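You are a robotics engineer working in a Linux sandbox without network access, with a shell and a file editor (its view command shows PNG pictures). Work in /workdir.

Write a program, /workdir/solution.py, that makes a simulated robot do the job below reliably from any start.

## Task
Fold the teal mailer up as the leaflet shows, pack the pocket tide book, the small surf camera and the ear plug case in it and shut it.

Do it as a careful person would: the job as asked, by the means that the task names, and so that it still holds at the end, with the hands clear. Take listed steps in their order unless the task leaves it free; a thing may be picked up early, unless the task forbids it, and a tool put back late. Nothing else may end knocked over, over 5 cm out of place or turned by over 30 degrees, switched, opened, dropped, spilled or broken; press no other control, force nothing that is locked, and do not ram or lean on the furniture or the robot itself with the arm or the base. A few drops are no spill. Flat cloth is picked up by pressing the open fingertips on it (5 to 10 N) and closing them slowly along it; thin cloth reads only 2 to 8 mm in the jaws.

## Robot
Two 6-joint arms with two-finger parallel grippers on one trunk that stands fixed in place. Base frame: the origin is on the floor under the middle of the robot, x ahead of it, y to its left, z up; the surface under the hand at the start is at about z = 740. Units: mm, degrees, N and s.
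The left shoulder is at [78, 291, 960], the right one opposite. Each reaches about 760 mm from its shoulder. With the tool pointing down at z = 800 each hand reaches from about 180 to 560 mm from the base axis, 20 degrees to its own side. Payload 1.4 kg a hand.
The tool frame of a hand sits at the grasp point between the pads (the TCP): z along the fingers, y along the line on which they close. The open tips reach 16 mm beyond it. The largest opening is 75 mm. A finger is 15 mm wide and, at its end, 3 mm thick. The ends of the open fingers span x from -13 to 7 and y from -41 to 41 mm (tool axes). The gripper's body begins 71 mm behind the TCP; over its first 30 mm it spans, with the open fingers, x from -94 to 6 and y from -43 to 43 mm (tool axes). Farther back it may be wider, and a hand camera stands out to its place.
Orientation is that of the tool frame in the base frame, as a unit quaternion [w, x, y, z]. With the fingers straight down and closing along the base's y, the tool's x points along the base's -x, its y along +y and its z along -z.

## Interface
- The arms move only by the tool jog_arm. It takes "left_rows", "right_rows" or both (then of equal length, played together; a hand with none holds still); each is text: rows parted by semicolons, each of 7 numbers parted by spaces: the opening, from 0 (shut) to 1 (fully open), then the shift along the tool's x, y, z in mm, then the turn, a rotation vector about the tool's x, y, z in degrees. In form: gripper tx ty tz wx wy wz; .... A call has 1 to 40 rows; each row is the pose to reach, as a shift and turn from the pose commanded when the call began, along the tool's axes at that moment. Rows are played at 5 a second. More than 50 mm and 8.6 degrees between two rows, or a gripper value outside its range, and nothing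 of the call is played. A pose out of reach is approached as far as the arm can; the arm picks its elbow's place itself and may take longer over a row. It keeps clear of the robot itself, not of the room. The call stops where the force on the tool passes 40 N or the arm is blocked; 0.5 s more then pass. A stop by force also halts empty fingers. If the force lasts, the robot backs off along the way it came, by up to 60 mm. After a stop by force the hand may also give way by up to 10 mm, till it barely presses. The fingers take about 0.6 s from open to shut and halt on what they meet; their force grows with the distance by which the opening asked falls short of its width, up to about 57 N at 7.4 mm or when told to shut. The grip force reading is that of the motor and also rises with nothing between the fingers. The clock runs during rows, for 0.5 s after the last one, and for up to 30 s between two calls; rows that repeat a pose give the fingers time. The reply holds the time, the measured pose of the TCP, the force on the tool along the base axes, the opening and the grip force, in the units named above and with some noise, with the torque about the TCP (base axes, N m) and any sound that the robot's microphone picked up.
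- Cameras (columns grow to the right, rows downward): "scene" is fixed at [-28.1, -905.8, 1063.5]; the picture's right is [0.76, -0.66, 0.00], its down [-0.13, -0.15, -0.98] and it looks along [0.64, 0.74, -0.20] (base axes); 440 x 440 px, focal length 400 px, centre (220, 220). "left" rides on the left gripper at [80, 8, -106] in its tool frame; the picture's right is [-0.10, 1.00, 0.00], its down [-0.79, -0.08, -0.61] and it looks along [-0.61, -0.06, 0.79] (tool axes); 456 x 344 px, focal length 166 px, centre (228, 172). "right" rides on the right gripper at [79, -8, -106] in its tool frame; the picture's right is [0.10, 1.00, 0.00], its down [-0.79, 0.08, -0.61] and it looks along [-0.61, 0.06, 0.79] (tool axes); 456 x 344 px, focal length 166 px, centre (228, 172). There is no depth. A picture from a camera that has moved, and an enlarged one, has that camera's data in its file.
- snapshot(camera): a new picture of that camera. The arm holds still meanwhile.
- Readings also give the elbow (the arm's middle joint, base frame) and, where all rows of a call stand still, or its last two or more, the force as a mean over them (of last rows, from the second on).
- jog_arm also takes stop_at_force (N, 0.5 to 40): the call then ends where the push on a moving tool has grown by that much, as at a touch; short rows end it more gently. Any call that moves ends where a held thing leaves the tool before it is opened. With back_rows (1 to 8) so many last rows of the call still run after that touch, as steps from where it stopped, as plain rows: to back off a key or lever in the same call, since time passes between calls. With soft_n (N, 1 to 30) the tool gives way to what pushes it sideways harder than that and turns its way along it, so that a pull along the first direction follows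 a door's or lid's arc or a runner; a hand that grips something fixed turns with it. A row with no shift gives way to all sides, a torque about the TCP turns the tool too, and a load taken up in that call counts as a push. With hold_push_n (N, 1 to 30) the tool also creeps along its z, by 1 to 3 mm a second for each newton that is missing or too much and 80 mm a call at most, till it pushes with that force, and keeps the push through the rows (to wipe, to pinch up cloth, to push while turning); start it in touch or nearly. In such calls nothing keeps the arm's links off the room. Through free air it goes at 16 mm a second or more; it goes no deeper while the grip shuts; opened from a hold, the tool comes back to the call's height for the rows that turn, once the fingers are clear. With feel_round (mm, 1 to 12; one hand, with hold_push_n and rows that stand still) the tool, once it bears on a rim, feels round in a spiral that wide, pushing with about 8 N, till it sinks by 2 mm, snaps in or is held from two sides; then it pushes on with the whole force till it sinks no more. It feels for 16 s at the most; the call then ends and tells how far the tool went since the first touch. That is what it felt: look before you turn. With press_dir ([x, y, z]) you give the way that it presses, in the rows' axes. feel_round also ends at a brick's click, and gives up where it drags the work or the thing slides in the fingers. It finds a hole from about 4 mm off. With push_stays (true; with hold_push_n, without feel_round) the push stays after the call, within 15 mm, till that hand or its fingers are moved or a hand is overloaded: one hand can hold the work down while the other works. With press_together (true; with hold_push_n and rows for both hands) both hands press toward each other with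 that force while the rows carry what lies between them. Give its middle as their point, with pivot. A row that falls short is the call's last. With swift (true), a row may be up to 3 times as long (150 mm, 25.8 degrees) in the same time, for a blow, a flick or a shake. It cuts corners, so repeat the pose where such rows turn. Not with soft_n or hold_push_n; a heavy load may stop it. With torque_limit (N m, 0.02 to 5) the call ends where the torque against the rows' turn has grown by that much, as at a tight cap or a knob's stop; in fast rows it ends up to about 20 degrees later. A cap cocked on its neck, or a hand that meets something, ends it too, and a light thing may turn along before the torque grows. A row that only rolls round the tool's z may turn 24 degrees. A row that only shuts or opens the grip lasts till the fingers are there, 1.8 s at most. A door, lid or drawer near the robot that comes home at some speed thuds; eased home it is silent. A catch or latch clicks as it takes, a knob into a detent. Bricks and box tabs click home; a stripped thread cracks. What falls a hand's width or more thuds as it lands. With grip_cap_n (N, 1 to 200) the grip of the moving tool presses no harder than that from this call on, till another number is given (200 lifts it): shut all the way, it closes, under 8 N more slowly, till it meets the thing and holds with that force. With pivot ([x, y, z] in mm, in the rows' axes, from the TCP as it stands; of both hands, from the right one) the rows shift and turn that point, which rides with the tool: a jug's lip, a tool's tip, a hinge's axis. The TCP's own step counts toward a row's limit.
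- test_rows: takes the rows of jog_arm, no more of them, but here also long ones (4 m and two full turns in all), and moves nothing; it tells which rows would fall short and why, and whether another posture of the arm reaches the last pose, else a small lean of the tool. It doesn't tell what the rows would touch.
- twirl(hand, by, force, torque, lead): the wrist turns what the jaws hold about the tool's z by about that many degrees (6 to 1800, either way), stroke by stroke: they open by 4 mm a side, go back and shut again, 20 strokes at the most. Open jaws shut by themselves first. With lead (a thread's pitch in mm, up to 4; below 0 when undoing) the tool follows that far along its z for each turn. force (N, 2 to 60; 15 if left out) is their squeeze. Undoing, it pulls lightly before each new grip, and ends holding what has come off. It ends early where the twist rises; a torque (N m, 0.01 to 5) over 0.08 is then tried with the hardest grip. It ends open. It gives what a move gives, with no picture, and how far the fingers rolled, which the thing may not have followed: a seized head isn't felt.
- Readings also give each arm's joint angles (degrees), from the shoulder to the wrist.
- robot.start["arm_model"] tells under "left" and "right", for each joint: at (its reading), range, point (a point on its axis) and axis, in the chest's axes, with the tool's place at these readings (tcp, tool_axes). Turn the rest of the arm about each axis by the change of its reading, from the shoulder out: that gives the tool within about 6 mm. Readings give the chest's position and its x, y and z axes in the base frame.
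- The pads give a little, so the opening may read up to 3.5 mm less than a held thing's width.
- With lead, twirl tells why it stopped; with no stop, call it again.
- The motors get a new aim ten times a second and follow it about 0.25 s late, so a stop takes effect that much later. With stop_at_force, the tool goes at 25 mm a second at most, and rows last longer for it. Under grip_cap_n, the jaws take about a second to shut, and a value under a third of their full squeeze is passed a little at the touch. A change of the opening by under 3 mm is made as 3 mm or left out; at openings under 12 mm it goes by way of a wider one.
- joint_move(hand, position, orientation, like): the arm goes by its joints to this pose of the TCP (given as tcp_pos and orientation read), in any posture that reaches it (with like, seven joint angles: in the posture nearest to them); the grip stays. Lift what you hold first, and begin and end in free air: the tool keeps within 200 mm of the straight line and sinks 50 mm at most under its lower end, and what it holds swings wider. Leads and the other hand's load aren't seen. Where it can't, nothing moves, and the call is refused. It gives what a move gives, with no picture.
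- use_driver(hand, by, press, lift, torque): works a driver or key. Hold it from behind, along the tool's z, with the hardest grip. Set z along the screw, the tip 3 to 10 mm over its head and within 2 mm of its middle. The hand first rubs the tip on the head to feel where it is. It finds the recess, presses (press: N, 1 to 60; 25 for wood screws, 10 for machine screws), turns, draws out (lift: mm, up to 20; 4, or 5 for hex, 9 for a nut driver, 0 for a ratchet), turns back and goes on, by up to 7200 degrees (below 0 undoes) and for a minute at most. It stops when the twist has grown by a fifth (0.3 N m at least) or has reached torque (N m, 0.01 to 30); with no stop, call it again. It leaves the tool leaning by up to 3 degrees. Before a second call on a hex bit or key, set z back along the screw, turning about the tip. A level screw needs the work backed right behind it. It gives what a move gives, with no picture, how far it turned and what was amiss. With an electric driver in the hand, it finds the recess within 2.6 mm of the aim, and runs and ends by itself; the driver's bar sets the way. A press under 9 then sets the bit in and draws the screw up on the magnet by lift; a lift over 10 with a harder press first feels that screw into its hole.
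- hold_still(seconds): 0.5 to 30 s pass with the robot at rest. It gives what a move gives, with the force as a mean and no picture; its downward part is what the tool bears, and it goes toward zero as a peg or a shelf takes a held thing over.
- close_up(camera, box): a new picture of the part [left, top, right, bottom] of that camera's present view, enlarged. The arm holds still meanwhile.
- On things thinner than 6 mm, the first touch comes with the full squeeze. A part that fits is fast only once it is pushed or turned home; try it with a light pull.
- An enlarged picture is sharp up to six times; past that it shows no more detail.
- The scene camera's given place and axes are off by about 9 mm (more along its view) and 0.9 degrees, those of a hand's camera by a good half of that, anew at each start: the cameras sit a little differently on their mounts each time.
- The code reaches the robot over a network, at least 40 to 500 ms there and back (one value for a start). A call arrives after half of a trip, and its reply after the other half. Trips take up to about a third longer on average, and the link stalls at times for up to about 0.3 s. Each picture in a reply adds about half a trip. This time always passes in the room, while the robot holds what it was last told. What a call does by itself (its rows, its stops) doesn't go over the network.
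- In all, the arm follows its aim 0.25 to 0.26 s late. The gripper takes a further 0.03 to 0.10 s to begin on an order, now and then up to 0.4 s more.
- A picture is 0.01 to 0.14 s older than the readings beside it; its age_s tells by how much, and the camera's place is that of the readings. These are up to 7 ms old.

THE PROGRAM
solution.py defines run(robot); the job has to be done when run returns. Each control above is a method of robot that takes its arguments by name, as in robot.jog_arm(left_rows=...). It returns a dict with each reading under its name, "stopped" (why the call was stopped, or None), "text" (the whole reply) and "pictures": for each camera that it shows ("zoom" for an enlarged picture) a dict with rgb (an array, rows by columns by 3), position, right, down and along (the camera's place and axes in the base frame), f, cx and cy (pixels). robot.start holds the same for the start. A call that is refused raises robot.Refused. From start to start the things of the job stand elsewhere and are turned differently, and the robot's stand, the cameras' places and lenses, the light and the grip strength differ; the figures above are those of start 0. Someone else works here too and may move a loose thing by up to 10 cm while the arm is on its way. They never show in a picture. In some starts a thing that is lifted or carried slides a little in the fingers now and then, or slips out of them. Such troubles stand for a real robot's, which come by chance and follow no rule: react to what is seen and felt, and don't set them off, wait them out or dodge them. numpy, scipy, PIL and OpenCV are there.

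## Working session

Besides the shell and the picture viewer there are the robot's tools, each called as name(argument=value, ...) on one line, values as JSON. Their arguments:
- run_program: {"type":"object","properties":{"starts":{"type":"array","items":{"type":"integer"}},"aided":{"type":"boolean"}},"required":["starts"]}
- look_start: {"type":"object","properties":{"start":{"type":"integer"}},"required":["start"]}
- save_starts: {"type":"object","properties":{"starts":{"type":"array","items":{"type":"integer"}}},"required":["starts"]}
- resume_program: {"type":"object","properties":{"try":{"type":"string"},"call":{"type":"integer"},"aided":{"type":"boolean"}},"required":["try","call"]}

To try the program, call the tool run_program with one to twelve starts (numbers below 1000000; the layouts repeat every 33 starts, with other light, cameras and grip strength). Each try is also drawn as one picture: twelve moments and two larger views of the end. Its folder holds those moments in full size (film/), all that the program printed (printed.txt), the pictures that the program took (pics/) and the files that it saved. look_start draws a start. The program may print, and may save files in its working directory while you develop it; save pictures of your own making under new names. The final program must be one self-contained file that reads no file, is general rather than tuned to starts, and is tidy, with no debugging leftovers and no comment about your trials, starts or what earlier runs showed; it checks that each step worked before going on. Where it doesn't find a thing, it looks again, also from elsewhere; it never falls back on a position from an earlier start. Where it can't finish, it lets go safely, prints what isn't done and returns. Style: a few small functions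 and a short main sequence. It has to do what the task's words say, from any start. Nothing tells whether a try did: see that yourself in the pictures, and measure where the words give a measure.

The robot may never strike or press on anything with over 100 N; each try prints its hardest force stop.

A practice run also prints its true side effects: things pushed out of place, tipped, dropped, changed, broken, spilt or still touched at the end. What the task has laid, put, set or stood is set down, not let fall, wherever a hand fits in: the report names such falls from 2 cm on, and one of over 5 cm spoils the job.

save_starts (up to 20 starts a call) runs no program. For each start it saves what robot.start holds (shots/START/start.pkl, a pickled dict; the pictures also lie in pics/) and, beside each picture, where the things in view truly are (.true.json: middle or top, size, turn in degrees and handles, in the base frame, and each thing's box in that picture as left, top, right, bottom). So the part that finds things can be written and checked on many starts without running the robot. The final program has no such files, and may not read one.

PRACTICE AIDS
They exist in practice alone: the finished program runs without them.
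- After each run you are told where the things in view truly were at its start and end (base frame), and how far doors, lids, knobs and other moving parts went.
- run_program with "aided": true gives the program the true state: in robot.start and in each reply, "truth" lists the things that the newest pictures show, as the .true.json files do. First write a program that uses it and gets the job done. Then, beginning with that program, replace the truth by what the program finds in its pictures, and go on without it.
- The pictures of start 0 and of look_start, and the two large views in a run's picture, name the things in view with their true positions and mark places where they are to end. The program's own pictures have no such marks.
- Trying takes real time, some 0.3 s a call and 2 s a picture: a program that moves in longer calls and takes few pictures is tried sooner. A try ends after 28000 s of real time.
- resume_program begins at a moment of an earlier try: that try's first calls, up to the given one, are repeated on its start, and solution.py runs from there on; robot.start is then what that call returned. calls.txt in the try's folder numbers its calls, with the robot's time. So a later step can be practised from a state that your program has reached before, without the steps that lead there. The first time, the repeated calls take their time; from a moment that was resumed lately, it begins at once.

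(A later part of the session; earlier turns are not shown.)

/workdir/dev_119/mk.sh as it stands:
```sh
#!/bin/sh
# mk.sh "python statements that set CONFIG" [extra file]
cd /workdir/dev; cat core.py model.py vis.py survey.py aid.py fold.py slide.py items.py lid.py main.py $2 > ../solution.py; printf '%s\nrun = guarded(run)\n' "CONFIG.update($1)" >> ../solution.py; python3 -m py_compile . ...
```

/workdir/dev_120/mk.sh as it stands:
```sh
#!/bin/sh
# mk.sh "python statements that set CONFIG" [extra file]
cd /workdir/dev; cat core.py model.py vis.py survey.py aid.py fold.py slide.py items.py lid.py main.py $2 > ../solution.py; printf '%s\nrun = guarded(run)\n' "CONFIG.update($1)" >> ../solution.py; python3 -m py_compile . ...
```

run_program(starts=[85,53,54,88,99,34,36,137])

```text
start 85: the program ran to its end; ended at 1689 s after 814 calls; force stops 0; side effects: none; picture: runs/121_start85/film.png
truly, at the start (base frame, mm): teal mailer middle [509.0, -10.0, 741.0], turned 52.0 degrees; pocket tide book middle [493.0, 333.0, 748.0], turned 130.0 degrees; teal mailer inside top [506.0, -7.0, 743.0], turned 52.0 degrees; small surf camera middle [524.0, -267.0, 752.0], turned -146.0 degrees; ear plug case middle [368.0, 343.0, 749.0], turned -94.0 degrees; teal mailer right lid wing middle [440.0, 176.0, 741.0], turned to 0.0 degrees (shut 90.0, open 0.0); teal mailer tuck flap middle [313.0, 145.0, 741.0], turned to -0.0 degrees (shut 90.0, open 0.0); teal mailer lid middle [376.0, 96.0, 741.0], turned to -0.0 degrees (shut 90.0, open 0.0); teal mailer right back ear middle [512.0, 130.0, 741.0], turned to 0.0 degrees (shut 90.0, open 0.0); teal mailer left lid wing middle [312.0, 15.0, 741.0], turned to 0.0 degrees (shut 90.0, open 0.0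); teal mailer left back ear middle [374.0, -45.0, 741.0], turned to 0.0 degrees (shut 90.0, open 0.0); teal mailer back wall middle [442.0, 44.0, 741.0], turned to -0.0 degrees (shut 90.0, open 0.0); teal mailer left inner wall middle [390.0, -160.0, 741.0], turned to 0.0 degrees (shut 90.0, open 0.0); teal mailer left wall top middle [411.0, -133.0, 741.0], turned to 0.0 degrees (shut 90.0, open 0.0); teal mailer left outer wall middle [433.0, -106.0, 741.0], turned to -0.0 degrees (shut 90.0, open 0.0); teal mailer right outer wall middle [585.0, 87.0, 741.0], turned to -0.0 degrees (shut 90.0, open 0.0)
truly, at the end (base frame, mm): teal mailer middle [434.0, 106.0, 741.0], turned -88.0 degrees; teal mailer inside top [438.0, 106.0, 743.0], turned -88.0 degrees; small surf camera middle [414.0, 130.0, 755.0], turned -88.0 degrees; teal mailer left wall top middle [431.0, 194.0, 805.0], turned to 85.3 degrees (shut 90.0, open 0.0); teal mailer left front ear middle [401.0, 193.0, 772.0], turned to 89.5 degrees (shut 90.0, open 0.0); teal mailer left outer wall middle [431.0, 197.0, 773.0], turned to 89.6 degrees (shut 90.0, open 0.0); teal mailer left inner wall middle [431.0, 190.0, 774.0], turned to 94.1 degrees (shut 90.0, open 0.0); teal mailer left back ear middle [461.0, 194.0, 771.0], turned to 89.5 degrees (shut 90.0, open 0.0); teal mailer front wall middle [379.0, 104.0, 773.0], turned to 89.2 degrees (shut 90.0, open 0.0); teal mailer tuck flap middle [382.0, 104.0, 772.0], turned to 88.3 degrees (shut 90.0, open 0.0); teal mailer lid middle [434.0, 106.0, 802.0], turned to 91.3 degrees (shut 90.0, open 0.0); teal mailer back wall middle [487.0, 108.0, 773.0], turned to 91.2 degrees (shut 90.0, open 0.0); teal mailer right wall top middle [436.0, 18.0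, 805.0], turned to 88.4 degrees (shut 90.0, open 0.0); teal mailer right lid wing middle [437.0, 27.0, 779.0], turned to 92.0 degrees (shut 90.0, open 0.0); teal mailer right front ear middle [406.0, 17.0, 772.0], turned to 89.5 degrees (shut 90.0, open 0.0)
truly, parts that move: teal mailer right lid wing turns from 90 (shut) to 0 (open) degrees: 0 at the start, 0 to 156.7 on the way, 92 at the end; teal mailer tuck flap turns from 90 (shut) to 0 (open) degrees: -0 at the start, -2.1 to 133 on the way, 88.3 at the end; teal mailer lid turns from 90 (shut) to 0 (open) degrees: -0 at the start, -4.9 to 91.4 on the way, 91.3 at the end; teal mailer right back ear turns from 90 (shut) to 0 (open) degrees: 0 at the start, -35.3 to 157.2 on the way, 89.5 at the end; teal mailer left lid wing turns from 90 (shut) to 0 (open) degrees: 0 at the start, -0.1 to 161 on the way, 94.9 at the end; teal mailer left back ear turns from 90 (shut) to 0 (open) degrees: 0 at the start, -35.3 to 156.9 on the way, 89.5 at the end; teal mailer back wall turns from 90 (shut) to 0 (open) degrees: -0 at the start, -0 to 148.7 on the way, 91.2 at the end; teal mailer left inner wall turns from 90 (shut) to 0 (open) degrees: 0 at the start, 0 to 110.3 on the way, 94.1 at the end
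The mailer is folded, packed and shut.

start 53: the program ran to its end; ended at 1395 s after 814 calls; force stops 0; side effects: none; picture: runs/121_start53/film.png
truly, at the start (base frame, mm): teal mailer middle [437.0, 218.0, 741.0], turned -124.0 degrees; pocket tide book middle [381.0, 473.0, 748.0], turned 22.0 degrees; teal mailer inside top [440.0, 215.0, 743.0], turned -124.0 degrees; small surf camera middle [308.0, -65.0, 752.0], turned 105.0 degrees; ear plug case middle [293.0, 377.0, 749.0], turned -38.0 degrees; teal mailer right inner wall middle [329.0, 59.0, 741.0], turned to 0.0 degrees (shut 90.0, open 0.0); teal mailer right wall top middle [348.0, 88.0, 741.0], turned to 0.0 degrees (shut 90.0, open 0.0); teal mailer right outer wall middle [368.0, 116.0, 741.0], turned to -0.0 degrees (shut 90.0, open 0.0); teal mailer right back ear middle [444.0, 78.0, 741.0], turned to 0.0 degrees (shut 90.0, open 0.0); teal mailer right front ear middle [305.0, 173.0, 741.0], turned to -0.0 degrees (shut 90.0, open 0.0); teal mailer front wall middle [366.0, 266.0, 741.0], turned to 0.0 degrees (shut 90.0, open 0.0); teal mailer left front ear middle [430.0, 357.0, 741.0], turned to -0.0 degrees (shut 90.0, open 0.0); teal mailer right lid wing middle [519.0, 37.0, 741.0], turned to 0.0 degrees (shut 90.0, open 0.0); teal mailer left outer wall middle [506.0, 319.0, 741.0], turned to -0.0 degrees (shut 90.0, open 0.0); teal mailer back wall middle [508.0, 169.0, 741.0], turned to -0.0 degrees (shut 90.0, open 0.0); teal mailer left wall top middle [525.0, 348.0, 741.0], turned to 0.0 degrees (shut 90.0, open 0.0)
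truly, at the end (base frame, mm): teal mailer middle [461.0, 110.0, 741.0], turned -91.0 degrees; teal mailer inside top [465.0, 110.0, 743.0], turned -91.0 degrees; small surf camera middle [441.0, 130.0, 755.0], turned 91.0 degrees; teal mailer left wall top middle [463.0, 198.0, 805.0], turned to 88.7 degrees (shut 90.0, open 0.0); teal mailer left front ear middle [433.0, 198.0, 772.0], turned to 89.5 degrees (shut 90.0, open 0.0); teal mailer left outer wall middle [463.0, 201.0, 773.0], turned to 89.6 degrees (shut 90.0, open 0.0); teal mailer left inner wall middle [463.0, 194.0, 774.0], turned to 90.6 degrees (shut 90.0, open 0.0); teal mailer left back ear middle [493.0, 197.0, 771.0], turned to 89.5 degrees (shut 90.0, open 0.0); teal mailer tuck flap middle [410.0, 111.0, 790.0], turned to 97.2 degrees (shut 90.0, open 0.0); teal mailer front wall middle [407.0, 111.0, 773.0], turned to 89.3 degrees (shut 90.0, open 0.0); teal mailer lid middle [462.0, 110.0, 811.0], turned to 81.3 degrees (shut 90.0, open 0.0); teal mailer back wall middle [514.0, 108.0, 773.0], turned to 91.1 degrees (shut 90.0, open 0.0); leaflet middle [726.0, -326.0, 873.0], turned -99.0 degrees; teal mailer right lid wing middle [457.0, 33.0, 789.0], turned to 96.9 degrees (shut 90.0, open 0.0); teal mailer right wall top middle [459.0, 22.0, 805.0], turned to 84.1 degrees (shut 90.0, open 0.0)
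truly, parts that move: teal mailer right inner wall turns from 90 (shut) to 0 (open) degrees: 0 at the start, 0 to 110.4 on the way, 95.2 at the end; teal mailer right wall top turns from 90 (shut) to 0 (open) degrees: 0 at the start, 0 to 98.8 on the way, 84.1 at the end; teal mailer right outer wall turns from 90 (shut) to 0 (open) degrees: -0 at the start, -0 to 90.4 on the way, 89.6 at the end; teal mailer right back ear turns from 90 (shut) to 0 (open) degrees: 0 at the start, -47.8 to 155.2 on the way, 89.5 at the end; teal mailer right front ear turns from 90 (shut) to 0 (open) degrees: -0 at the start, -12.4 to 153.1 on the way, 89.5 at the end; teal mailer front wall turns from 90 (shut) to 0 (open) degrees: 0 at the start, 0 to 142.4 on the way, 89.3 at the end; teal mailer left front ear turns from 90 (shut) to 0 (open) degrees: -0 at the start, -12.4 to 153.4 on the way, 89.5 at the end; teal mailer right lid wing turns from 90 (shut) to 0 (open) degrees: 0 at the start, -1.4 to 162.7 on the way, 96.9 at the end
The mailer is folded, packed and shut.

start 54: the program ran to its end; ended at 1347 s after 776 calls; force stops 0; side effects: none; picture: runs/121_start54/film.png
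truly, at the start (base frame, mm): teal mailer middle [506.0, 23.0, 741.0], turned 28.0 degrees; pocket tide book middle [522.0, 325.0, 748.0], turned 86.0 degrees; teal mailer inside top [504.0, 26.0, 743.0], turned 28.0 degrees; small surf camera middle [462.0, -305.0, 752.0], turned -48.0 degrees; ear plug case middle [272.0, 409.0, 749.0], turned -27.0 degrees; teal mailer left inner wall middle [337.0, -67.0, 741.0], turned to 0.0 degrees (shut 90.0, open 0.0); teal mailer left wall top middle [367.0, -51.0, 741.0], turned to 0.0 degrees (shut 90.0, open 0.0); teal mailer left outer wall middle [398.0, -34.0, 741.0], turned to -0.0 degrees (shut 90.0, open 0.0); teal mailer left front ear middle [447.0, -103.0, 741.0], turned to -0.0 degrees (shut 90.0, open 0.0); teal mailer left back ear middle [369.0, 45.0, 741.0], turned to 0.0 degrees (shut 90.0, open 0.0); teal mailer left lid wing middle [336.0, 125.0, 741.0], turned to 0.0 degrees (shut 90.0, open 0.0); teal mailer front wall middle [546.0, -52.0, 741.0], turned to 0.0 degrees (shut 90.0, open 0.0); teal mailer tuck flap middle [390.0, 244.0, 741.0], turned to -0.0 degrees (shut 90.0, open 0.0); teal mailer lid middle [427.0, 173.0, 741.0], turned to -0.0 degrees (shut 90.0, open 0.0); teal mailer back wall middle [466.0, 99.0, 741.0], turned to -0.0 degrees (shut 90.0, open 0.0); teal mailer right lid wing middle [518.0, 221.0, 741.0], turned to 0.0 degrees (shut 90.0, open 0.0)
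truly, at the end (base frame, mm): teal mailer middle [443.0, 109.0, 741.0], turned -88.0 degrees; teal mailer inside top [447.0, 109.0, 743.0], turned -88.0 degrees; small surf camera middle [420.0, 132.0, 755.0], turned -87.0 degrees; teal mailer left wall top middle [440.0, 197.0, 805.0], turned to 89.4 degrees (shut 90.0, open 0.0); teal mailer left front ear middle [409.0, 196.0, 772.0], turned to 89.5 degrees (shut 90.0, open 0.0); teal mailer left outer wall middle [440.0, 200.0, 773.0], turned to 89.6 degrees (shut 90.0, open 0.0); teal mailer left inner wall middle [440.0, 193.0, 774.0], turned to 90.0 degrees (shut 90.0, open 0.0); teal mailer left back ear middle [469.0, 198.0, 771.0], turned to 89.5 degrees (shut 90.0, open 0.0); teal mailer front wall middle [389.0, 107.0, 773.0], turned to 89.3 degrees (shut 90.0, open 0.0); teal mailer tuck flap middle [392.0, 107.0, 772.0], turned to 88.2 degrees (shut 90.0, open 0.0); teal mailer lid middle [444.0, 109.0, 802.0], turned to 91.4 degrees (shut 90.0, open 0.0); teal mailer back wall middle [497.0, 111.0, 773.0], turned to 91.1 degrees (shut 90.0, open 0.0); leaflet middle [680.0, -366.0, 873.0], turned -81.0 degrees; teal mailer right wall top middle [447.0, 22.0, 805.0], turned to 89.7 degrees (shut 90.0, open 0.0); teal mailer right lid wing middle [448.0, 30.0, 779.0], turned to 91.3 degrees (shut 90.0, open 0.0); teal mailer right front ear middle [416.0, 21.0, 772.0], turned to 89.5 degrees (shut 90.0, open 0.0)
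truly, parts that move: teal mailer left inner wall turns from 90 (shut) to 0 (open) degrees: 0 at the start, 0 to 106.1 on the way, 90 at the end; teal mailer left wall top turns from 90 (shut) to 0 (open) degrees: 0 at the start, 0 to 98.4 on the way, 89.4 at the end; teal mailer left outer wall turns from 90 (shut) to 0 (open) degrees: -0 at the start, -0 to 90.4 on the way, 89.6 at the end; teal mailer left front ear turns from 90 (shut) to 0 (open) degrees: -0 at the start, -11.3 to 161 on the way, 89.5 at the end; teal mailer left back ear turns from 90 (shut) to 0 (open) degrees: 0 at the start, -47.1 to 156 on the way, 89.5 at the end; teal mailer left lid wing turns from 90 (shut) to 0 (open) degrees: 0 at the start, 0 to 161.4 on the way, 95.2 at the end; teal mailer front wall turns from 90 (shut) to 0 (open) degrees: 0 at the start, 0 to 141.9 on the way, 89.3 at the end; teal mailer tuck flap turns from 90 (shut) to 0 (open) degrees: -0 at the start, -1 to 127.1 on the way, 88.2 at the end
The mailer is folded, packed and shut.

start 88: the program ran to its end; ended at 1741 s after 838 calls; force stops 0; side effects: none; picture: runs/121_start88/film.png
truly, at the start (base frame, mm): teal mailer middle [420.0, 56.0, 741.0], turned -75.0 degrees; pocket tide book middle [670.0, 356.0, 748.0], turned 61.0 degrees; teal mailer inside top [424.0, 57.0, 743.0], turned -75.0 degrees; small surf camera middle [629.0, -203.0, 752.0], turned -35.0 degrees; ear plug case middle [448.0, 497.0, 749.0], turned 91.0 degrees; teal mailer right front ear middle [367.0, -73.0, 741.0], turned to -0.0 degrees (shut 90.0, open 0.0); teal mailer front wall middle [338.0, 34.0, 741.0], turned to -0.0 degrees (shut 90.0, open 0.0); teal mailer left inner wall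 middle [371.0, 241.0, 741.0], turned to 0.0 degrees (shut 90.0, open 0.0); teal mailer left wall top middle [380.0, 208.0, 741.0], turned to 0.0 degrees (shut 90.0, open 0.0); teal mailer right outer wall middle [451.0, -63.0, 741.0], turned to -0.0 degrees (shut 90.0, open 0.0); teal mailer left outer wall middle [389.0, 174.0, 741.0], turned to -0.0 degrees (shut 90.0, open 0.0); teal mailer left front ear middle [310.0, 142.0, 741.0], turned to -0.0 degrees (shut 90.0, open 0.0); teal mailer right wall top middle [460.0, -96.0, 741.0], turned to 0.0 degrees (shut 90.0, open 0.0); teal mailer right inner wall middle [469.0, -129.0, 741.0], turned to 0.0 degrees (shut 90.0, open 0.0); teal mailer left back ear middle [473.0, 185.0, 741.0], turned to 0.0 degrees (shut 90.0, open 0.0); teal mailer right back ear middle [530.0, -30.0, 741.0], turned to 0.0 degrees (shut 90.0, open 0.0)
truly, at the end (base frame, mm): teal mailer middle [471.0, 114.0, 741.0], turned -95.0 degrees; teal mailer inside top [475.0, 113.0, 743.0], turned -95.0 degrees; small surf camera middle [454.0, 137.0, 755.0], turned 86.0 degrees; teal mailer left wall top middle [479.0, 201.0, 805.0], turned to 84.4 degrees (shut 90.0, open 0.0); teal mailer left front ear middle [448.0, 204.0, 772.0], turned to 89.5 degrees (shut 90.0, open 0.0); teal mailer left outer wall middle [479.0, 204.0, 773.0], turned to 89.6 degrees (shut 90.0, open 0.0); teal mailer left inner wall middle [479.0, 197.0, 774.0], turned to 94.9 degrees (shut 90.0, open 0.0); teal mailer left back ear middle [508.0, 198.0, 771.0], turned to 89.5 degrees (shut 90.0, open 0.0); teal mailer front wall middle [417.0, 118.0, 773.0], turned to 89.2 degrees (shut 90.0, open 0.0); teal mailer tuck flap middle [420.0, 118.0, 772.0],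 turned to 88.4 degrees (shut 90.0, open 0.0); teal mailer lid middle [472.0, 114.0, 802.0], turned to 91.2 degrees (shut 90.0, open 0.0); teal mailer back wall middle [525.0, 109.0, 773.0], turned to 91.2 degrees (shut 90.0, open 0.0); teal mailer right wall top middle [464.0, 26.0, 805.0], turned to 89.7 degrees (shut 90.0, open 0.0); teal mailer right front ear middle [433.0, 29.0, 772.0], turned to 89.5 degrees (shut 90.0, open 0.0); teal mailer right lid wing middle [466.0, 35.0, 779.0], turned to 92.6 degrees (shut 90.0, open 0.0); teal mailer right inner wall middle [464.0, 30.0, 774.0], turned to 89.7 degrees (shut 90.0, open 0.0)
truly, parts that move: teal mailer right front ear turns from 90 (shut) to 0 (open) degrees: -0 at the start, -10 to 149.1 on the way, 89.5 at the end; teal mailer front wall turns from 90 (shut) to 0 (open) degrees: -0 at the start, -0 to 141.3 on the way, 89.2 at the end; teal mailer left inner wall turns from 90 (shut) to 0 (open) degrees: 0 at the start, -0.1 to 110.4 on the way, 94.9 at the end; teal mailer left wall top turns from 90 (shut) to 0 (open) degrees: 0 at the start, -0.2 to 99.1 on the way, 84.4 at the end; teal mailer right outer wall turns from 90 (shut) to 0 (open) degrees: -0 at the start, -0.1 to 90.4 on the way, 89.6 at the end; teal mailer left outer wall turns from 90 (shut) to 0 (open) degrees: -0 at the start, -0 to 90.4 on the way, 89.6 at the end; teal mailer left front ear turns from 90 (shut) to 0 (open) degrees: -0 at the start, -10 to 152.7 on the way, 89.5 at the end; teal mailer right wall top turns from 90 (shut) to 0 (open) degrees: 0 at the start, 0 to 98.5 on the way, 89.7 at the end
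The mailer is folded, packed and shut.

start 99: the program ran to its end; ended at 1624 s after 868 calls; force stops 0; side effects: none; picture: runs/121_start99/film.png
truly, at the start (base frame, mm): teal mailer middle [510.0, -36.0, 741.0], turned 142.0 degrees; pocket tide book middle [487.0, 432.0, 748.0], turned -22.0 degrees; teal mailer inside top [507.0, -39.0, 743.0], turned 142.0 degrees; small surf camera middle [601.0, -335.0, 752.0], turned -12.0 degrees; ear plug case middle [439.0, 225.0, 749.0], turned 54.0 degrees; teal mailer lid middle [405.0, -170.0, 741.0], turned to -0.0 degrees (shut 90.0, open 0.0); teal mailer right lid wing middle [324.0, -106.0, 741.0], turned to 0.0 degrees (shut 90.0, open 0.0); teal mailer tuck flap middle [356.0, -233.0, 741.0], turned to -0.0 degrees (shut 90.0, open 0.0); teal mailer back wall middle [457.0, -104.0, 741.0], turned to -0.0 degrees (shut 90.0, open 0.0); teal mailer right back ear middle [370.0, -34.0, 741.0], turned to 0.0 degrees (shut 90.0, open 0.0); teal mailer left lid wing middle [486.0, -233.0, 741.0], turned to 0.0 degrees (shut 90.0, open 0.0); teal mailer left back ear middle [546.0, -171.0, 741.0], turned to 0.0 degrees (shut 90.0, open 0.0); teal mailer right outer wall middle [413.0, 39.0, 741.0], turned to -0.0 degrees (shut 90.0, open 0.0); teal mailer right inner wall middle [359.0, 82.0, 741.0], turned to 0.0 degrees (shut 90.0, open 0.0); teal mailer right wall top middle [386.0, 61.0, 741.0], turned to -0.0 degrees (shut 90.0, open 0.0); teal mailer left outer wall middle [606.0, -112.0, 741.0], turned to -0.0 degrees (shut 90.0, open 0.0)
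truly, at the end (base frame, mm): teal mailer middle [463.0, 87.0, 741.0], turned -97.0 degrees; teal mailer inside top [467.0, 87.0, 743.0], turned -97.0 degrees; small surf camera middle [445.0, 116.0, 755.0], turned 86.0 degrees; teal mailer left wall top middle [474.0, 175.0, 805.0], turned to 89.0 degrees (shut 90.0, open 0.0); teal mailer left front ear middle [443.0, 178.0, 772.0], turned to 89.5 degrees (shut 90.0, open 0.0); teal mailer left outer wall middle [474.0, 178.0, 773.0], turned to 89.6 degrees (shut 90.0, open 0.0); teal mailer left inner wall middle [473.0, 171.0, 774.0], turned to 90.4 degrees (shut 90.0, open 0.0); teal mailer left back ear middle [503.0, 171.0, 771.0], turned to 89.5 degrees (shut 90.0, open 0.0); teal mailer front wall middle [409.0, 94.0, 773.0], turned to 89.3 degrees (shut 90.0, open 0.0); teal mailer tuck flap middle [412.0, 94.0, 772.0], turned to 88.3 degrees (shut 90.0, open 0.0); teal mailer lid middle [463.0, 87.0, 802.0], turned to 91.3 degrees (shut 90.0, open 0.0); teal mailer back wall middle [516.0, 81.0, 773.0], turned to 91.1 degrees (shut 90.0, open 0.0)
truly, parts that move: teal mailer lid turns from 90 (shut) to 0 (open) degrees: -0 at the start, -4.9 to 91.4 on the way, 91.3 at the end; teal mailer right lid wing turns from 90 (shut) to 0 (open) degrees: 0 at the start, 0 to 147 on the way, 89 at the end; teal mailer tuck flap turns from 90 (shut) to 0 (open) degrees: -0 at the start, -0.8 to 137.1 on the way, 88.3 at the end; teal mailer back wall turns from 90 (shut) to 0 (open) degrees: -0 at the start, -0 to 149.9 on the way, 91.1 at the end; teal mailer right back ear turns from 90 (shut) to 0 (open) degrees: 0 at the start, -40.2 to 149.5 on the way, 89.5 at the end; teal mailer left lid wing turns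 from 90 (shut) to 0 (open) degrees: 0 at the start, -0.1 to 164 on the way, 94.7 at the end; teal mailer left back ear turns from 90 (shut) to 0 (open) degrees: 0 at the start, -40.2 to 168.1 on the way, 89.5 at the end; teal mailer right outer wall turns from 90 (shut) to 0 (open) degrees: -0 at the start, -0 to 90.4 on the way, 89.6 at the end
Step not achieved at attempt 1: packing the camera
The mailer is folded, packed and shut.

start 34: the program ran to its end; ended at 1514 s after 835 calls; force stops 0; side effects: none; picture: runs/121_start34/film.png
truly, at the start (base frame, mm): teal mailer middle [453.0, 200.0, 741.0], turned -178.0 degrees; pocket tide book middle [563.0, 454.0, 748.0], turned 177.0 degrees; teal mailer inside top [453.0, 196.0, 743.0], turned -178.0 degrees; small surf camera middle [338.0, -148.0, 752.0], turned -45.0 degrees; ear plug case middle [305.0, 400.0, 749.0], turned 51.0 degrees; teal mailer right front ear middle [339.0, 280.0, 741.0], turned to -0.0 degrees (shut 90.0, open 0.0); teal mailer right lid wing middle [357.0, 27.0, 741.0], turned to 0.0 degrees (shut 90.0, open 0.0); teal mailer right back ear middle [345.0, 112.0, 741.0], turned to 0.0 degrees (shut 90.0, open 0.0); teal mailer right outer wall middle [331.0, 196.0, 741.0], turned to -0.0 degrees (shut 90.0, open 0.0); teal mailer right wall top middle [296.0, 195.0, 741.0], turned to 0.0 degrees (shut 90.0, open 0.0); teal mailer right inner wall middle [262.0, 193.0, 741.0], turned to 0.0 degrees (shut 90.0, open 0.0); teal mailer front wall middle [450.0, 286.0, 741.0], turned to 0.0 degrees (shut 90.0, open 0.0); teal mailer lid middle [459.0, 31.0, 741.0], turned to -0.0 degrees (shut 90.0, open 0.0); teal mailer back wall middle [456.0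, 115.0, 741.0], turned to -0.0 degrees (shut 90.0, open 0.0); teal mailer tuck flap middle [462.0, -49.0, 741.0], turned to -0.0 degrees (shut 90.0, open 0.0); teal mailer left front ear middle [561.0, 289.0, 741.0], turned to -0.0 degrees (shut 90.0, open 0.0)
truly, at the end (base frame, mm): teal mailer middle [456.0, 97.0, 741.0], turned -95.0 degrees; teal mailer inside top [460.0, 97.0, 743.0], turned -95.0 degrees; small surf camera middle [440.0, 127.0, 755.0], turned -94.0 degrees; teal mailer left wall top middle [464.0, 185.0, 805.0], turned to 89.2 degrees (shut 90.0, open 0.0); teal mailer left front ear middle [433.0, 187.0, 772.0], turned to 89.5 degrees (shut 90.0, open 0.0); teal mailer left outer wall middle [464.0, 188.0, 773.0], turned to 89.6 degrees (shut 90.0, open 0.0); teal mailer left inner wall middle [463.0, 181.0, 774.0], turned to 90.2 degrees (shut 90.0, open 0.0); teal mailer left back ear middle [493.0, 182.0, 771.0], turned to 89.5 degrees (shut 90.0, open 0.0); teal mailer front wall middle [402.0, 102.0, 773.0], turned to 89.2 degrees (shut 90.0, open 0.0); teal mailer tuck flap middle [405.0, 102.0, 772.0], turned to 88.3 degrees (shut 90.0, open 0.0); teal mailer lid middle [457.0, 97.0, 802.0], turned to 91.3 degrees (shut 90.0, open 0.0); teal mailer back wall middle [510.0, 93.0, 773.0], turned to 91.2 degrees (shut 90.0, open 0.0); teal mailer right wall top middle [449.0, 10.0, 805.0], turned to 89.2 degrees (shut 90.0, open 0.0); teal mailer right front ear middle [419.0, 13.0, 772.0], turned to 89.5 degrees (shut 90.0, open 0.0); teal mailer right lid wing middle [451.0, 19.0, 779.0], turned to 92.7 degrees (shut 90.0, open 0.0); teal mailer right inner wall middle [449.0, 14.0, 774.0], turned to 90.2 degrees (shut 90.0, open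 0.0)
truly, parts that move: teal mailer right front ear turns from 90 (shut) to 0 (open) degrees: -0 at the start, -11.9 to 153.7 on the way, 89.5 at the end; teal mailer right lid wing turns from 90 (shut) to 0 (open) degrees: 0 at the start, -0.2 to 156 on the way, 92.7 at the end; teal mailer right back ear turns from 90 (shut) to 0 (open) degrees: 0 at the start, -38.9 to 157.5 on the way, 89.5 at the end; teal mailer right outer wall turns from 90 (shut) to 0 (open) degrees: -0 at the start, -0 to 90.5 on the way, 89.6 at the end; teal mailer right wall top turns from 90 (shut) to 0 (open) degrees: 0 at the start, 0 to 98.5 on the way, 89.2 at the end; teal mailer right inner wall turns from 90 (shut) to 0 (open) degrees: 0 at the start, 0 to 110.5 on the way, 90.2 at the end; teal mailer front wall turns from 90 (shut) to 0 (open) degrees: 0 at the start, 0 to 142.2 on the way, 89.2 at the end; teal mailer lid turns from 90 (shut) to 0 (open) degrees: -0 at the start, -6 to 91.4 on the way, 91.3 at the end
The mailer is folded, packed and shut.

start 36: the program ran to its end; ended at 1592 s after 950 calls; force stops 1, the hardest at 40 N; side effects: none; picture: runs/121_start36/film.png
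truly, at the start (base frame, mm): teal mailer middle [395.0, 125.0, 741.0], turned -108.0 degrees; pocket tide book middle [588.0, 416.0, 748.0], turned 66.0 degrees; teal mailer inside top [399.0, 124.0, 743.0], turned -108.0 degrees; small surf camera middle [556.0, -96.0, 752.0], turned 126.0 degrees; ear plug case middle [589.0, 275.0, 749.0], turned -17.0 degrees; teal mailer right inner wall middle [337.0, -57.0, 741.0], turned to 0.0 degrees (shut 90.0, open 0.0); teal mailer right wall top middle [347.0, -25.0, 741.0], turned to 0.0 degrees (shut 90.0, open 0.0); teal mailer right front ear middle [281.0, 45.0, 741.0], turned to -0.0 degrees (shut 90.0, open 0.0); teal mailer right outer wall middle [358.0, 9.0, 741.0], turned to -0.0 degrees (shut 90.0, open 0.0); teal mailer left front ear middle [348.0, 257.0, 741.0], turned to -0.0 degrees (shut 90.0, open 0.0); teal mailer front wall middle [314.0, 151.0, 741.0], turned to 0.0 degrees (shut 90.0, open 0.0); teal mailer left outer wall middle [432.0, 242.0, 741.0], turned to -0.0 degrees (shut 90.0, open 0.0); teal mailer right back ear middle [441.0, -6.0, 741.0], turned to 0.0 degrees (shut 90.0, open 0.0); teal mailer left wall top middle [442.0, 275.0, 741.0], turned to 0.0 degrees (shut 90.0, open 0.0); teal mailer left inner wall middle [453.0, 308.0, 741.0], turned to 0.0 degrees (shut 90.0, open 0.0); teal mailer left back ear middle [509.0, 206.0, 741.0], turned to 0.0 degrees (shut 90.0, open 0.0)
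truly, at the end (base frame, mm): teal mailer middle [439.0, 104.0, 741.0], turned -91.0 degrees; pocket tide book middle [442.0, 69.0, 751.0], turned 0.0 degrees; teal mailer inside top [443.0, 104.0, 743.0], turned -91.0 degrees; ear plug case middle [460.0, 134.0, 752.0], turned -46.0 degrees; teal mailer left wall top middle [440.0, 192.0, 805.0], turned to 85.8 degrees (shut 90.0, open 0.0); teal mailer left outer wall middle [440.0, 195.0, 773.0], turned to 89.6 degrees (shut 90.0, open 0.0); teal mailer left inner wall middle [440.0, 188.0, 774.0], turned to 93.5 degrees (shut 90.0, open 0.0); teal mailer left lid wing middle [441.0, 182.0, 779.0], turned to 92.4 degrees (shut 90.0, open 0.0); teal mailer front wall middle [385.0, 105.0, 773.0], turned to 89.3 degrees (shut 90.0, open 0.0); teal mailer tuck flap middle [388.0, 105.0, 772.0], turned to 88.4 degrees (shut 90.0, open 0.0); teal mailer lid middle [439.0, 104.0, 802.0], turned to 91.2 degrees (shut 90.0, open 0.0); teal mailer back wall middle [492.0, 103.0, 773.0], turned to 91.1 degrees (shut 90.0, open 0.0); teal mailer right wall top middle [438.0, 16.0, 805.0], turned to 84.0 degrees (shut 90.0, open 0.0)
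truly, parts that move: teal mailer right inner wall turns from 90 (shut) to 0 (open) degrees: 0 at the start, -0.1 to 110.5 on the way, 95.5 at the end; teal mailer right wall top turns from 90 (shut) to 0 (open) degrees: 0 at the start, -0.2 to 97.8 on the way, 84 at the end; teal mailer right front ear turns from 90 (shut) to 0 (open) degrees: -0 at the start, -13.3 to 158 on the way, 89.5 at the end; teal mailer right outer wall turns from 90 (shut) to 0 (open) degrees: -0 at the start, -0 to 90.6 on the way, 89.6 at the end; teal mailer left front ear turns from 90 (shut) to 0 (open) degrees: -0 at the start, -13.3 to 156.8 on the way, 89.5 at the end; teal mailer front wall turns from 90 (shut) to 0 (open) degrees: 0 at the start, 0 to 142.6 on the way, 89.3 at the end; teal mailer left outer wall turns from 90 (shut) to 0 (open) degrees: -0 at the start, -0 to 90.5 on the way, 89.6 at the end; teal mailer right back ear turns from 90 (shut) to 0 (open) degrees: 0 at the start, -46.4 to 158.4 on the way, 89.5 at the end
Trouble: stopped in row 29 (right hand): the force on the tool passed its limit at 40 N (the readings are from after the stop); the commanded pose is now the measured one
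Step not achieved at attempt 1: placing the blank
Trouble: the camera was not between the jaws
Step not achieved at attempt 1: packing the camera
The mailer is folded, packed and shut.

start 137: the program ran to its end; ended at 1538 s after 930 calls; force stops 0; side effects: none; picture: runs/121_start137/film.png
truly, at the start (base frame, mm): teal mailer middle [333.0, 43.0, 741.0], turned 44.0 degrees; pocket tide book middle [524.0, 318.0, 748.0], turned -80.0 degrees; teal mailer inside top [330.0, 46.0, 743.0], turned 44.0 degrees; small surf camera middle [343.0, -202.0, 752.0], turned -120.0 degrees; ear plug case middle [499.0, 466.0, 749.0], turned -45.0 degrees; teal mailer left outer wall middle [245.0, -42.0, 741.0], turned to -0.0 degrees (shut 90.0, open 0.0); teal mailer left wall top middle [220.0, -66.0, 741.0], turned to 0.0 degrees (shut 90.0, open 0.0); teal mailer left front ear middle [312.0, -95.0, 741.0], turned to -0.0 degrees (shut 90.0, open 0.0); teal mailer left back ear middle [195.0, 26.0, 741.0], turned to 0.0 degrees (shut 90.0, open 0.0); teal mailer left inner wall middle [196.0, -90.0, 741.0], turned to 0.0 degrees (shut 90.0, open 0.0); teal mailer front wall middle [393.0, -18.0, 741.0], turned to 0.0 degrees (shut 90.0, open 0.0); teal mailer back wall middle [274.0, 105.0, 741.0], turned to -0.0 degrees (shut 90.0, open 0.0); teal mailer left lid wing middle [141.0, 94.0, 741.0], turned to 0.0 degrees (shut 90.0, open 0.0); teal mailer lid middle [215.0, 165.0, 741.0], turned to -0.0 degrees (shut 90.0, open 0.0); teal mailer right outer wall middle [421.0, 129.0, 741.0], turned to -0.0 degrees (shut 90.0, open 0.0); teal mailer right front ear middle [472.0, 60.0, 741.0], turned to -0.0 degrees (shut 90.0, open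 0.0)
truly, at the end (base frame, mm): teal mailer middle [433.0, 101.0, 741.0], turned -92.0 degrees; teal mailer inside top [437.0, 101.0, 743.0], turned -92.0 degrees; small surf camera middle [412.0, 128.0, 755.0], turned -91.0 degrees; teal mailer left wall top middle [436.0, 189.0, 805.0], turned to 89.5 degrees (shut 90.0, open 0.0); teal mailer left front ear middle [405.0, 190.0, 772.0], turned to 89.5 degrees (shut 90.0, open 0.0); teal mailer left outer wall middle [436.0, 192.0, 773.0], turned to 89.6 degrees (shut 90.0, open 0.0); teal mailer left inner wall middle [436.0, 185.0, 774.0], turned to 89.9 degrees (shut 90.0, open 0.0); teal mailer left back ear middle [465.0, 188.0, 771.0], turned to 89.5 degrees (shut 90.0, open 0.0); teal mailer front wall middle [379.0, 103.0, 773.0], turned to 89.3 degrees (shut 90.0, open 0.0); teal mailer tuck flap middle [382.0, 103.0, 772.0], turned to 88.2 degrees (shut 90.0, open 0.0); teal mailer lid middle [433.0, 101.0, 802.0], turned to 91.4 degrees (shut 90.0, open 0.0); leaflet middle [632.0, -291.0, 873.0], turned -105.0 degrees; teal mailer back wall middle [486.0, 100.0, 773.0], turned to 91.1 degrees (shut 90.0, open 0.0); teal mailer right wall top middle [431.0, 14.0, 804.0], turned to 90.5 degrees (shut 90.0, open 0.0); teal mailer right lid wing middle [432.0, 24.0, 779.0], turned to 95.8 degrees (shut 90.0, open 0.0); teal mailer right front ear middle [400.0, 15.0, 772.0], turned to 89.5 degrees (shut 90.0, open 0.0)
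truly, parts that move: teal mailer left outer wall turns from 90 (shut) to 0 (open) degrees: -0 at the start, -0 to 90.4 on the way, 89.6 at the end; teal mailer left wall top turns from 90 (shut) to 0 (open) degrees: 0 at the start, 0 to 99.2 on the way, 89.5 at the end; teal mailer left front ear turns from 90 (shut) to 0 (open) degrees: -0 at the start, -13.1 to 159.7 on the way, 89.5 at the end; teal mailer left back ear turns from 90 (shut) to 0 (open) degrees: 0 at the start, -47.1 to 156.3 on the way, 89.5 at the end; teal mailer left inner wall turns from 90 (shut) to 0 (open) degrees: 0 at the start, 0 to 104.4 on the way, 89.9 at the end; teal mailer front wall turns from 90 (shut) to 0 (open) degrees: 0 at the start, 0 to 142.4 on the way, 89.3 at the end; teal mailer back wall turns from 90 (shut) to 0 (open) degrees: -0 at the start, -0 to 151.7 on the way, 91.1 at the end; teal mailer left lid wing turns from 90 (shut) to 0 (open) degrees: 0 at the start, 0 to 159.4 on the way, 93.4 at the end
Trouble: stopped in row 6 (right hand): the held thing left the tool; the commanded pose is now the measured one
Step not achieved at attempt 1: setting the camera aside
Trouble: the camera was not between the jaws
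Step not achieved at attempt 2: setting the camera aside
The mailer is folded, packed and shut.
```

```bash
cd /workdir/runs/121_start53; ls; ls pics | tail -40 | tr '\n' ' '; tail -50 calls.txt | cut -c1-150
```

```text
calls.txt
film
film.png
pics
printed.txt
solution.py
645_zoom.json 645_zoom.png 651_zoom.json 651_zoom.png 658_zoom.json 658_zoom.png 676_zoom.json 676_zoom.png 681_zoom.json 681_zoom.png 687_zoom.json 687_zoom.png 694_zoom.json 694_zoom.png 714_zoom.json 714_zoom.png 719_zoom.json 719_zoom.png 725_zoom.json 725_zoom.png 753_zoom.json 753_zoom.png 758_zoom.json 758_zoom.png 788_zoom.json 788_zoom.png 793_zoom.json 793_zoom.png 825_zoom.json 825_zoom.png 830_zoom.json 830_zoom.png 860_zoom.json 860_zoom.png 864_zoom.json 864_zoom.png 870_zoom.json 870_zoom.png 874_zoom.json 874_zoom.png 765 1299.1 s hold_still
766 1300.7 s joint_move
767 1302.5 s hold_still
768 1302.5 s close_up
769 1304.2 s joint_move
770 1305.2 s hold_still
771 1310.5 s joint_move
772 1312.3 s hold_still
773 1313.3 s jog_arm
774 1315.5 s jog_arm
775 1317.0 s joint_move
776 1318.8 s hold_still
777 1320.0 s jog_arm
778 1322.5 s jog_arm
779 1323.9 s jog_arm
780 1325.5 s jog_arm
781 1327.1 s jog_arm
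782 1329.3 s jog_arm
783 1330.7 s jog_arm
784 1332.1 s jog_arm
785 1333.3 s joint_move
786 1334.4 s hold_still
787 1339.0 s jog_arm
788 1340.4 s jog_arm
789 1342.9 s jog_arm
790 1345.1 s jog_arm
791 1365.7 s hold_still
792 1367.5 s jog_arm
793 1368.8 s joint_move
794 1369.9 s hold_still
795 1371.7 s joint_move
796 1373.5 s hold_still
797 1373.6 s close_up
798 1375.0 s joint_move
799 1376.1 s hold_still
800 1378.5 s jog_arm
801 1378.6 s close_up
802 1380.0 s jog_arm
803 1381.3 s joint_move
804 1382.4 s hold_still
805 1384.0 s joint_move
806 1385.8 s hold_still
807 1385.8 s close_up
808 1387.7 s joint_move
809 1388.8 s hold_still
810 1391.2 s jog_arm
811 1391.3 s close_up
812 1392.8 s jog_arm
813 1394.1 s joint_move
814 1395.2 s hold_still
```

```bash
cd /workdir/runs/121_start53; python3 - <<'E'
import cv2,numpy as np
n=[753,758,788,793,825,830,860,864,870,874]
ims=[cv2.resize(cv2.imread('pics/%d_zoom.png'%k),(400,302)) for k in n]+[np.zeros((302,400,3),np.uint8)]*2
cv2.imwrite('/workdir/v/a.png',np.vstack([np.hstack(ims[i:i+4]) for i in (0,4,8)]))
E
grep -n close_up calls.txt | tail -12; sed -n 680,770p calls.txt | tr '\n' ';' | sed 's/ s / /g'
```

```text
660:660 1113.6 s close_up
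666:666 1122.5 s close_up
693:693 1175.7 s close_up
698:698 1181.7 s close_up
727:727 1233.6 s close_up
732:732 1239.6 s close_up
763:763 1296.7 s close_up
768:768 1302.5 s close_up
797:797 1373.6 s close_up
801:801 1378.6 s close_up
807:807 1385.8 s close_up
811:811 1391.3 s close_up
680 1149.8 jog_arm;681 1151.0 jog_arm;682 1152.0 jog_arm;683 1153.0 jog_arm;684 1161.6 hold_still;685 1165.5 jog_arm;686 1167.2 joint_move;687 1168.3 hold_still;688 1169.7 jog_arm;689 1171.1 jog_arm;690 1172.5 jog_arm;691 1173.8 joint_move;692 1175.6 hold_still;693 1175.7 close_up;694 1177.1 joint_move;695 1178.2 hold_still;696 1179.8 joint_move;697 1181.5 hold_still;698 1181.7 close_up;699 1183.3 joint_move;700 1184.3 hold_still;701 1188.3 joint_move;702 1190.2 hold_still;703 1191.2 jog_arm;704 1193.6 jog_arm;705 1195.2 jog_arm;706 1196.6 joint_move;707 1198.4 hold_still;708 1200.2 jog_arm;709 1201.5 jog_arm;710 1202.5 jog_arm;711 1203.5 jog_arm;712 1204.5 jog_arm;713 1205.5 jog_arm;714 1206.9 jog_arm;715 1208.5 jog_arm;716 1210.1 jog_arm;717 1211.4 jog_arm;718 1220.0 hold_still;719 1223.8 jog_arm;720 1225.1 joint_move;721 1226.2 hold_still;722 1227.6 jog_arm;723 1229.0 jog_arm;724 1230.4 jog_arm;725 1231.7 joint_move;726 1233.5 hold_still;727 1233.6 close_up;728 1235.0 joint_move;729 1236.1 hold_still;730 1237.7 joint_move;731 1239.5 hold_still;732 1239.6 close_up;733 1241.4 joint_move;734 1242.5 hold_still;735 1247.9 joint_move;736 1249.7 hold_still;737 1250.9 jog_arm;738 1253.5 jog_arm;739 1255.2 jog_arm;740 1256.8 joint_move;741 1258.6 hold_still;742 1260.4 jog_arm;743 1261.6 jog_arm;744 1262.6 jog_arm;745 1263.6 jog_arm;746 1264.6 jog_arm;747 1265.6 jog_arm;748 1267.0 jog_arm;749 1268.7 jog_arm;750 1270.3 jog_arm;751 1271.5 jog_arm;752 1280.1 hold_still;753 1283.9 jog_arm;754 1285.4 joint_move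;755 1286.5 hold_still;756 1287.9 jog_arm;757 1289.3 jog_arm;758 1290.8 jog_arm;759 1292.4 joint_move;760 1293.5 hold_still;761 1294.8 joint_move;762 1296.6 hold_still;763 1296.7 close_up;764 1298.0 joint_move;765 1299.1 hold_still;766 1300.7 joint_move;767 1302.5 hold_still;768 1302.5 close_up;769 1304.2 joint_move;770 1305.2 hold_still;
```

View /workdir/v/a.png

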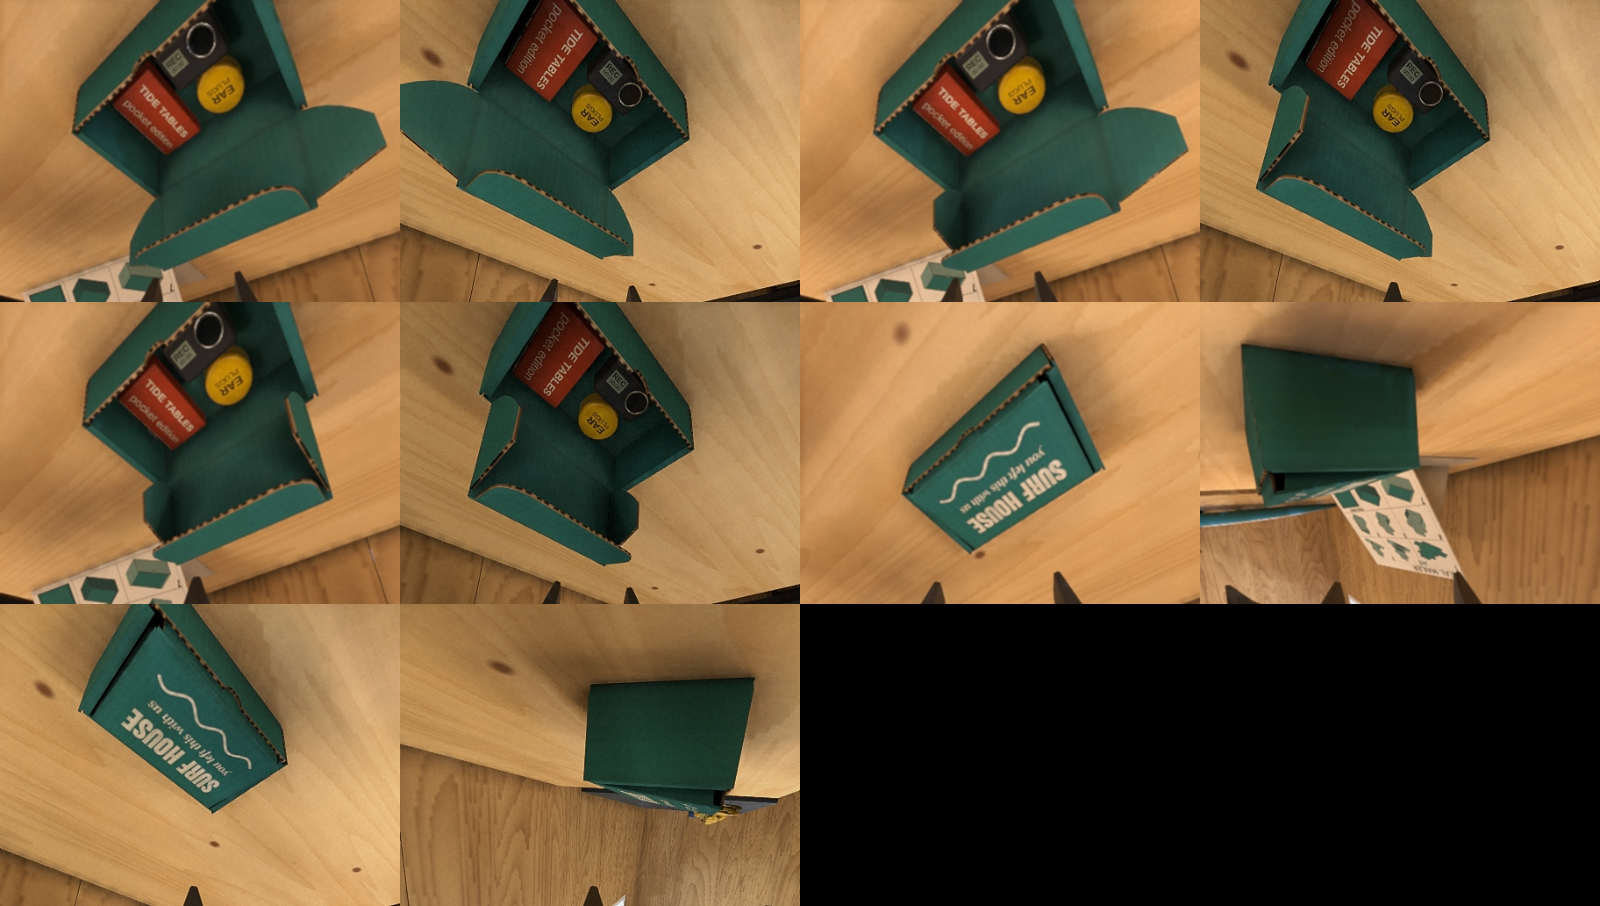

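```bash
cd /workdir/dev; ./mk.sh ""; cat t34.py; cat rs.sh sg.sh
```

```text
import glob,re,sys
for d in sorted(sum((glob.glob('/workdir/runs/%s_*'%n) for n in sys.argv[1:]),[])):
    st=0; out=[]; tu=li=0; end=[]; n=0
    for l in open(d+'/log.txt'):
        if l.startswith('.stage'): st=int(l.split()[1]); continue
        m=re.search(r' tu(-?\d+)',l) if l.startswith('.t') else None
        if m: tu=int(m[1])
        m=re.search(r' li(-?\d+)',l) if l.startswith('.t') else None
        if m: li=int(m[1])
        if st==18 and n==0:
            m=re.match(r'.t\d+ r\[(.*?)\] e\[(.*?)\] F.*? w(\d+)',l)
            if m and (m[3]=='22' or (m[3] in '0123' and tu>90 and not out)): e=[round(float(v)) for v in m[2].split()]; out.append('(%d,%d)%d/%d'%(e[0],e[2],tu,li))
        if st==18 and l.startswith(' see'): n+=1; end.append(re.search(r'tu\S+',l)[0])
        if st==21 and l.startswith(' see'): end.append(' '.join(l.split()[-2:]))
    print(d.split('/')[-1][:13].replace('start',''),*out[:6],'->',*end[:4])
#!/bin/sh
# rs.sh RUN -> stage numbers with their call numbers
d=$(ls -d /workdir/runs/$(printf %03d $1)_* | head -1); [ -n "$2" ] && d=$(ls -d /workdir/runs/$(printf %03d $1)_start$2)
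python3 - $d <<'P'
import sys,re
d=sys.argv[1]; calls=[(int(l.split()[0]),float(l.split()[1])) for l in open(d+'/calls.txt') if l[0].isdigit()]
out=[]
for l in open(d+'/log.txt'):
    if l.startswith('.stage'):
        k,t=l.split()[1:]; out.append('%s:%d'%(k,min(calls,key=lambda c:abs(c[1]-float(t)))[0]))
print(d.split('/')[-1],*out)
P
#!/bin/sh
# sg.sh RUN from to [pattern]: the log lines of these stages in which something changed
d=$(ls -d /workdir/runs/$1* | head -1)
awk -v a=$2 -v b=$3 '/^.stage/{on=($2>=a&&$2<=b)} on' $d/log.txt | grep -E "${4:-stage| (fr|ba|li|tu|[RL][a-z]+)-?[0-9]|M\(|see|AGAIN|TROUBLE|heard|stopped|share|in box}" | sed -E 's/ +/ /g; s/\.[0-9]*//g; s/\[ /[/g; s/ \]/]/g; s/ H\[[^]]*\]//g' | cut -c1-${W:-140}
```

run_program(starts=[53], aided=true)

```text
start 53: the program ran to its end; ended at 1390 s after 817 calls; force stops 0; side effects: none; picture: runs/122_start53/film.png
truly, at the start (base frame, mm): teal mailer middle [437.0, 218.0, 741.0], turned -124.0 degrees; pocket tide book middle [381.0, 473.0, 748.0], turned 22.0 degrees; teal mailer inside top [440.0, 215.0, 743.0], turned -124.0 degrees; small surf camera middle [308.0, -65.0, 752.0], turned 105.0 degrees; ear plug case middle [293.0, 377.0, 749.0], turned -38.0 degrees; teal mailer right inner wall middle [329.0, 59.0, 741.0], turned to 0.0 degrees (shut 90.0, open 0.0); teal mailer right wall top middle [348.0, 88.0, 741.0], turned to 0.0 degrees (shut 90.0, open 0.0); teal mailer right outer wall middle [368.0, 116.0, 741.0], turned to -0.0 degrees (shut 90.0, open 0.0); teal mailer right back ear middle [444.0, 78.0, 741.0], turned to 0.0 degrees (shut 90.0, open 0.0); teal mailer right front ear middle [305.0, 173.0, 741.0], turned to -0.0 degrees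 (shut 90.0, open 0.0); teal mailer front wall middle [366.0, 266.0, 741.0], turned to 0.0 degrees (shut 90.0, open 0.0); teal mailer left front ear middle [430.0, 357.0, 741.0], turned to -0.0 degrees (shut 90.0, open 0.0); teal mailer right lid wing middle [519.0, 37.0, 741.0], turned to 0.0 degrees (shut 90.0, open 0.0); teal mailer left outer wall middle [506.0, 319.0, 741.0], turned to -0.0 degrees (shut 90.0, open 0.0); teal mailer back wall middle [508.0, 169.0, 741.0], turned to -0.0 degrees (shut 90.0, open 0.0); teal mailer left wall top middle [525.0, 348.0, 741.0], turned to 0.0 degrees (shut 90.0, open 0.0)
truly, at the end (base frame, mm): teal mailer middle [460.0, 109.0, 741.0], turned -91.0 degrees; teal mailer inside top [464.0, 109.0, 743.0], turned -91.0 degrees; small surf camera middle [439.0, 134.0, 755.0], turned 89.0 degrees; teal mailer left wall top middle [460.0, 197.0, 805.0], turned to 89.9 degrees (shut 90.0, open 0.0); teal mailer left front ear middle [430.0, 197.0, 772.0], turned to 89.5 degrees (shut 90.0, open 0.0); teal mailer left outer wall middle [461.0, 200.0, 773.0], turned to 89.6 degrees (shut 90.0, open 0.0); teal mailer left inner wall middle [460.0, 193.0, 774.0], turned to 89.5 degrees (shut 90.0, open 0.0); teal mailer left back ear middle [490.0, 197.0, 771.0], turned to 89.5 degrees (shut 90.0, open 0.0); teal mailer front wall middle [405.0, 110.0, 773.0], turned to 89.2 degrees (shut 90.0, open 0.0); teal mailer tuck flap middle [408.0, 110.0, 772.0], turned to 88.2 degrees (shut 90.0, open 0.0); teal mailer lid middle [460.0, 109.0, 802.0], turned to 91.3 degrees (shut 90.0, open 0.0); teal mailer back wall middle [513.0, 109.0, 773.0], turned to 91.2 degrees (shut 90.0, open 0.0); leaflet middle [726.0, -326.0, 873.0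], turned -99.0 degrees; teal mailer right wall top middle [459.0, 22.0, 805.0], turned to 84.1 degrees (shut 90.0, open 0.0)
truly, parts that move: teal mailer right inner wall turns from 90 (shut) to 0 (open) degrees: 0 at the start, 0 to 111.7 on the way, 95.2 at the end; teal mailer right wall top turns from 90 (shut) to 0 (open) degrees: 0 at the start, 0 to 98.8 on the way, 84.1 at the end; teal mailer right outer wall turns from 90 (shut) to 0 (open) degrees: -0 at the start, -0 to 90.4 on the way, 89.6 at the end; teal mailer right back ear turns from 90 (shut) to 0 (open) degrees: 0 at the start, -47.3 to 154.4 on the way, 89.5 at the end; teal mailer right front ear turns from 90 (shut) to 0 (open) degrees: -0 at the start, -10.7 to 153.4 on the way, 89.5 at the end; teal mailer front wall turns from 90 (shut) to 0 (open) degrees: 0 at the start, 0 to 141.6 on the way, 89.2 at the end; teal mailer left front ear turns from 90 (shut) to 0 (open) degrees: -0 at the start, -10.7 to 152.4 on the way, 89.5 at the end; teal mailer right lid wing turns from 90 (shut) to 0 (open) degrees: 0 at the start, -1.4 to 167.8 on the way, 99.4 at the end
The mailer is folded, packed and shut.
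```

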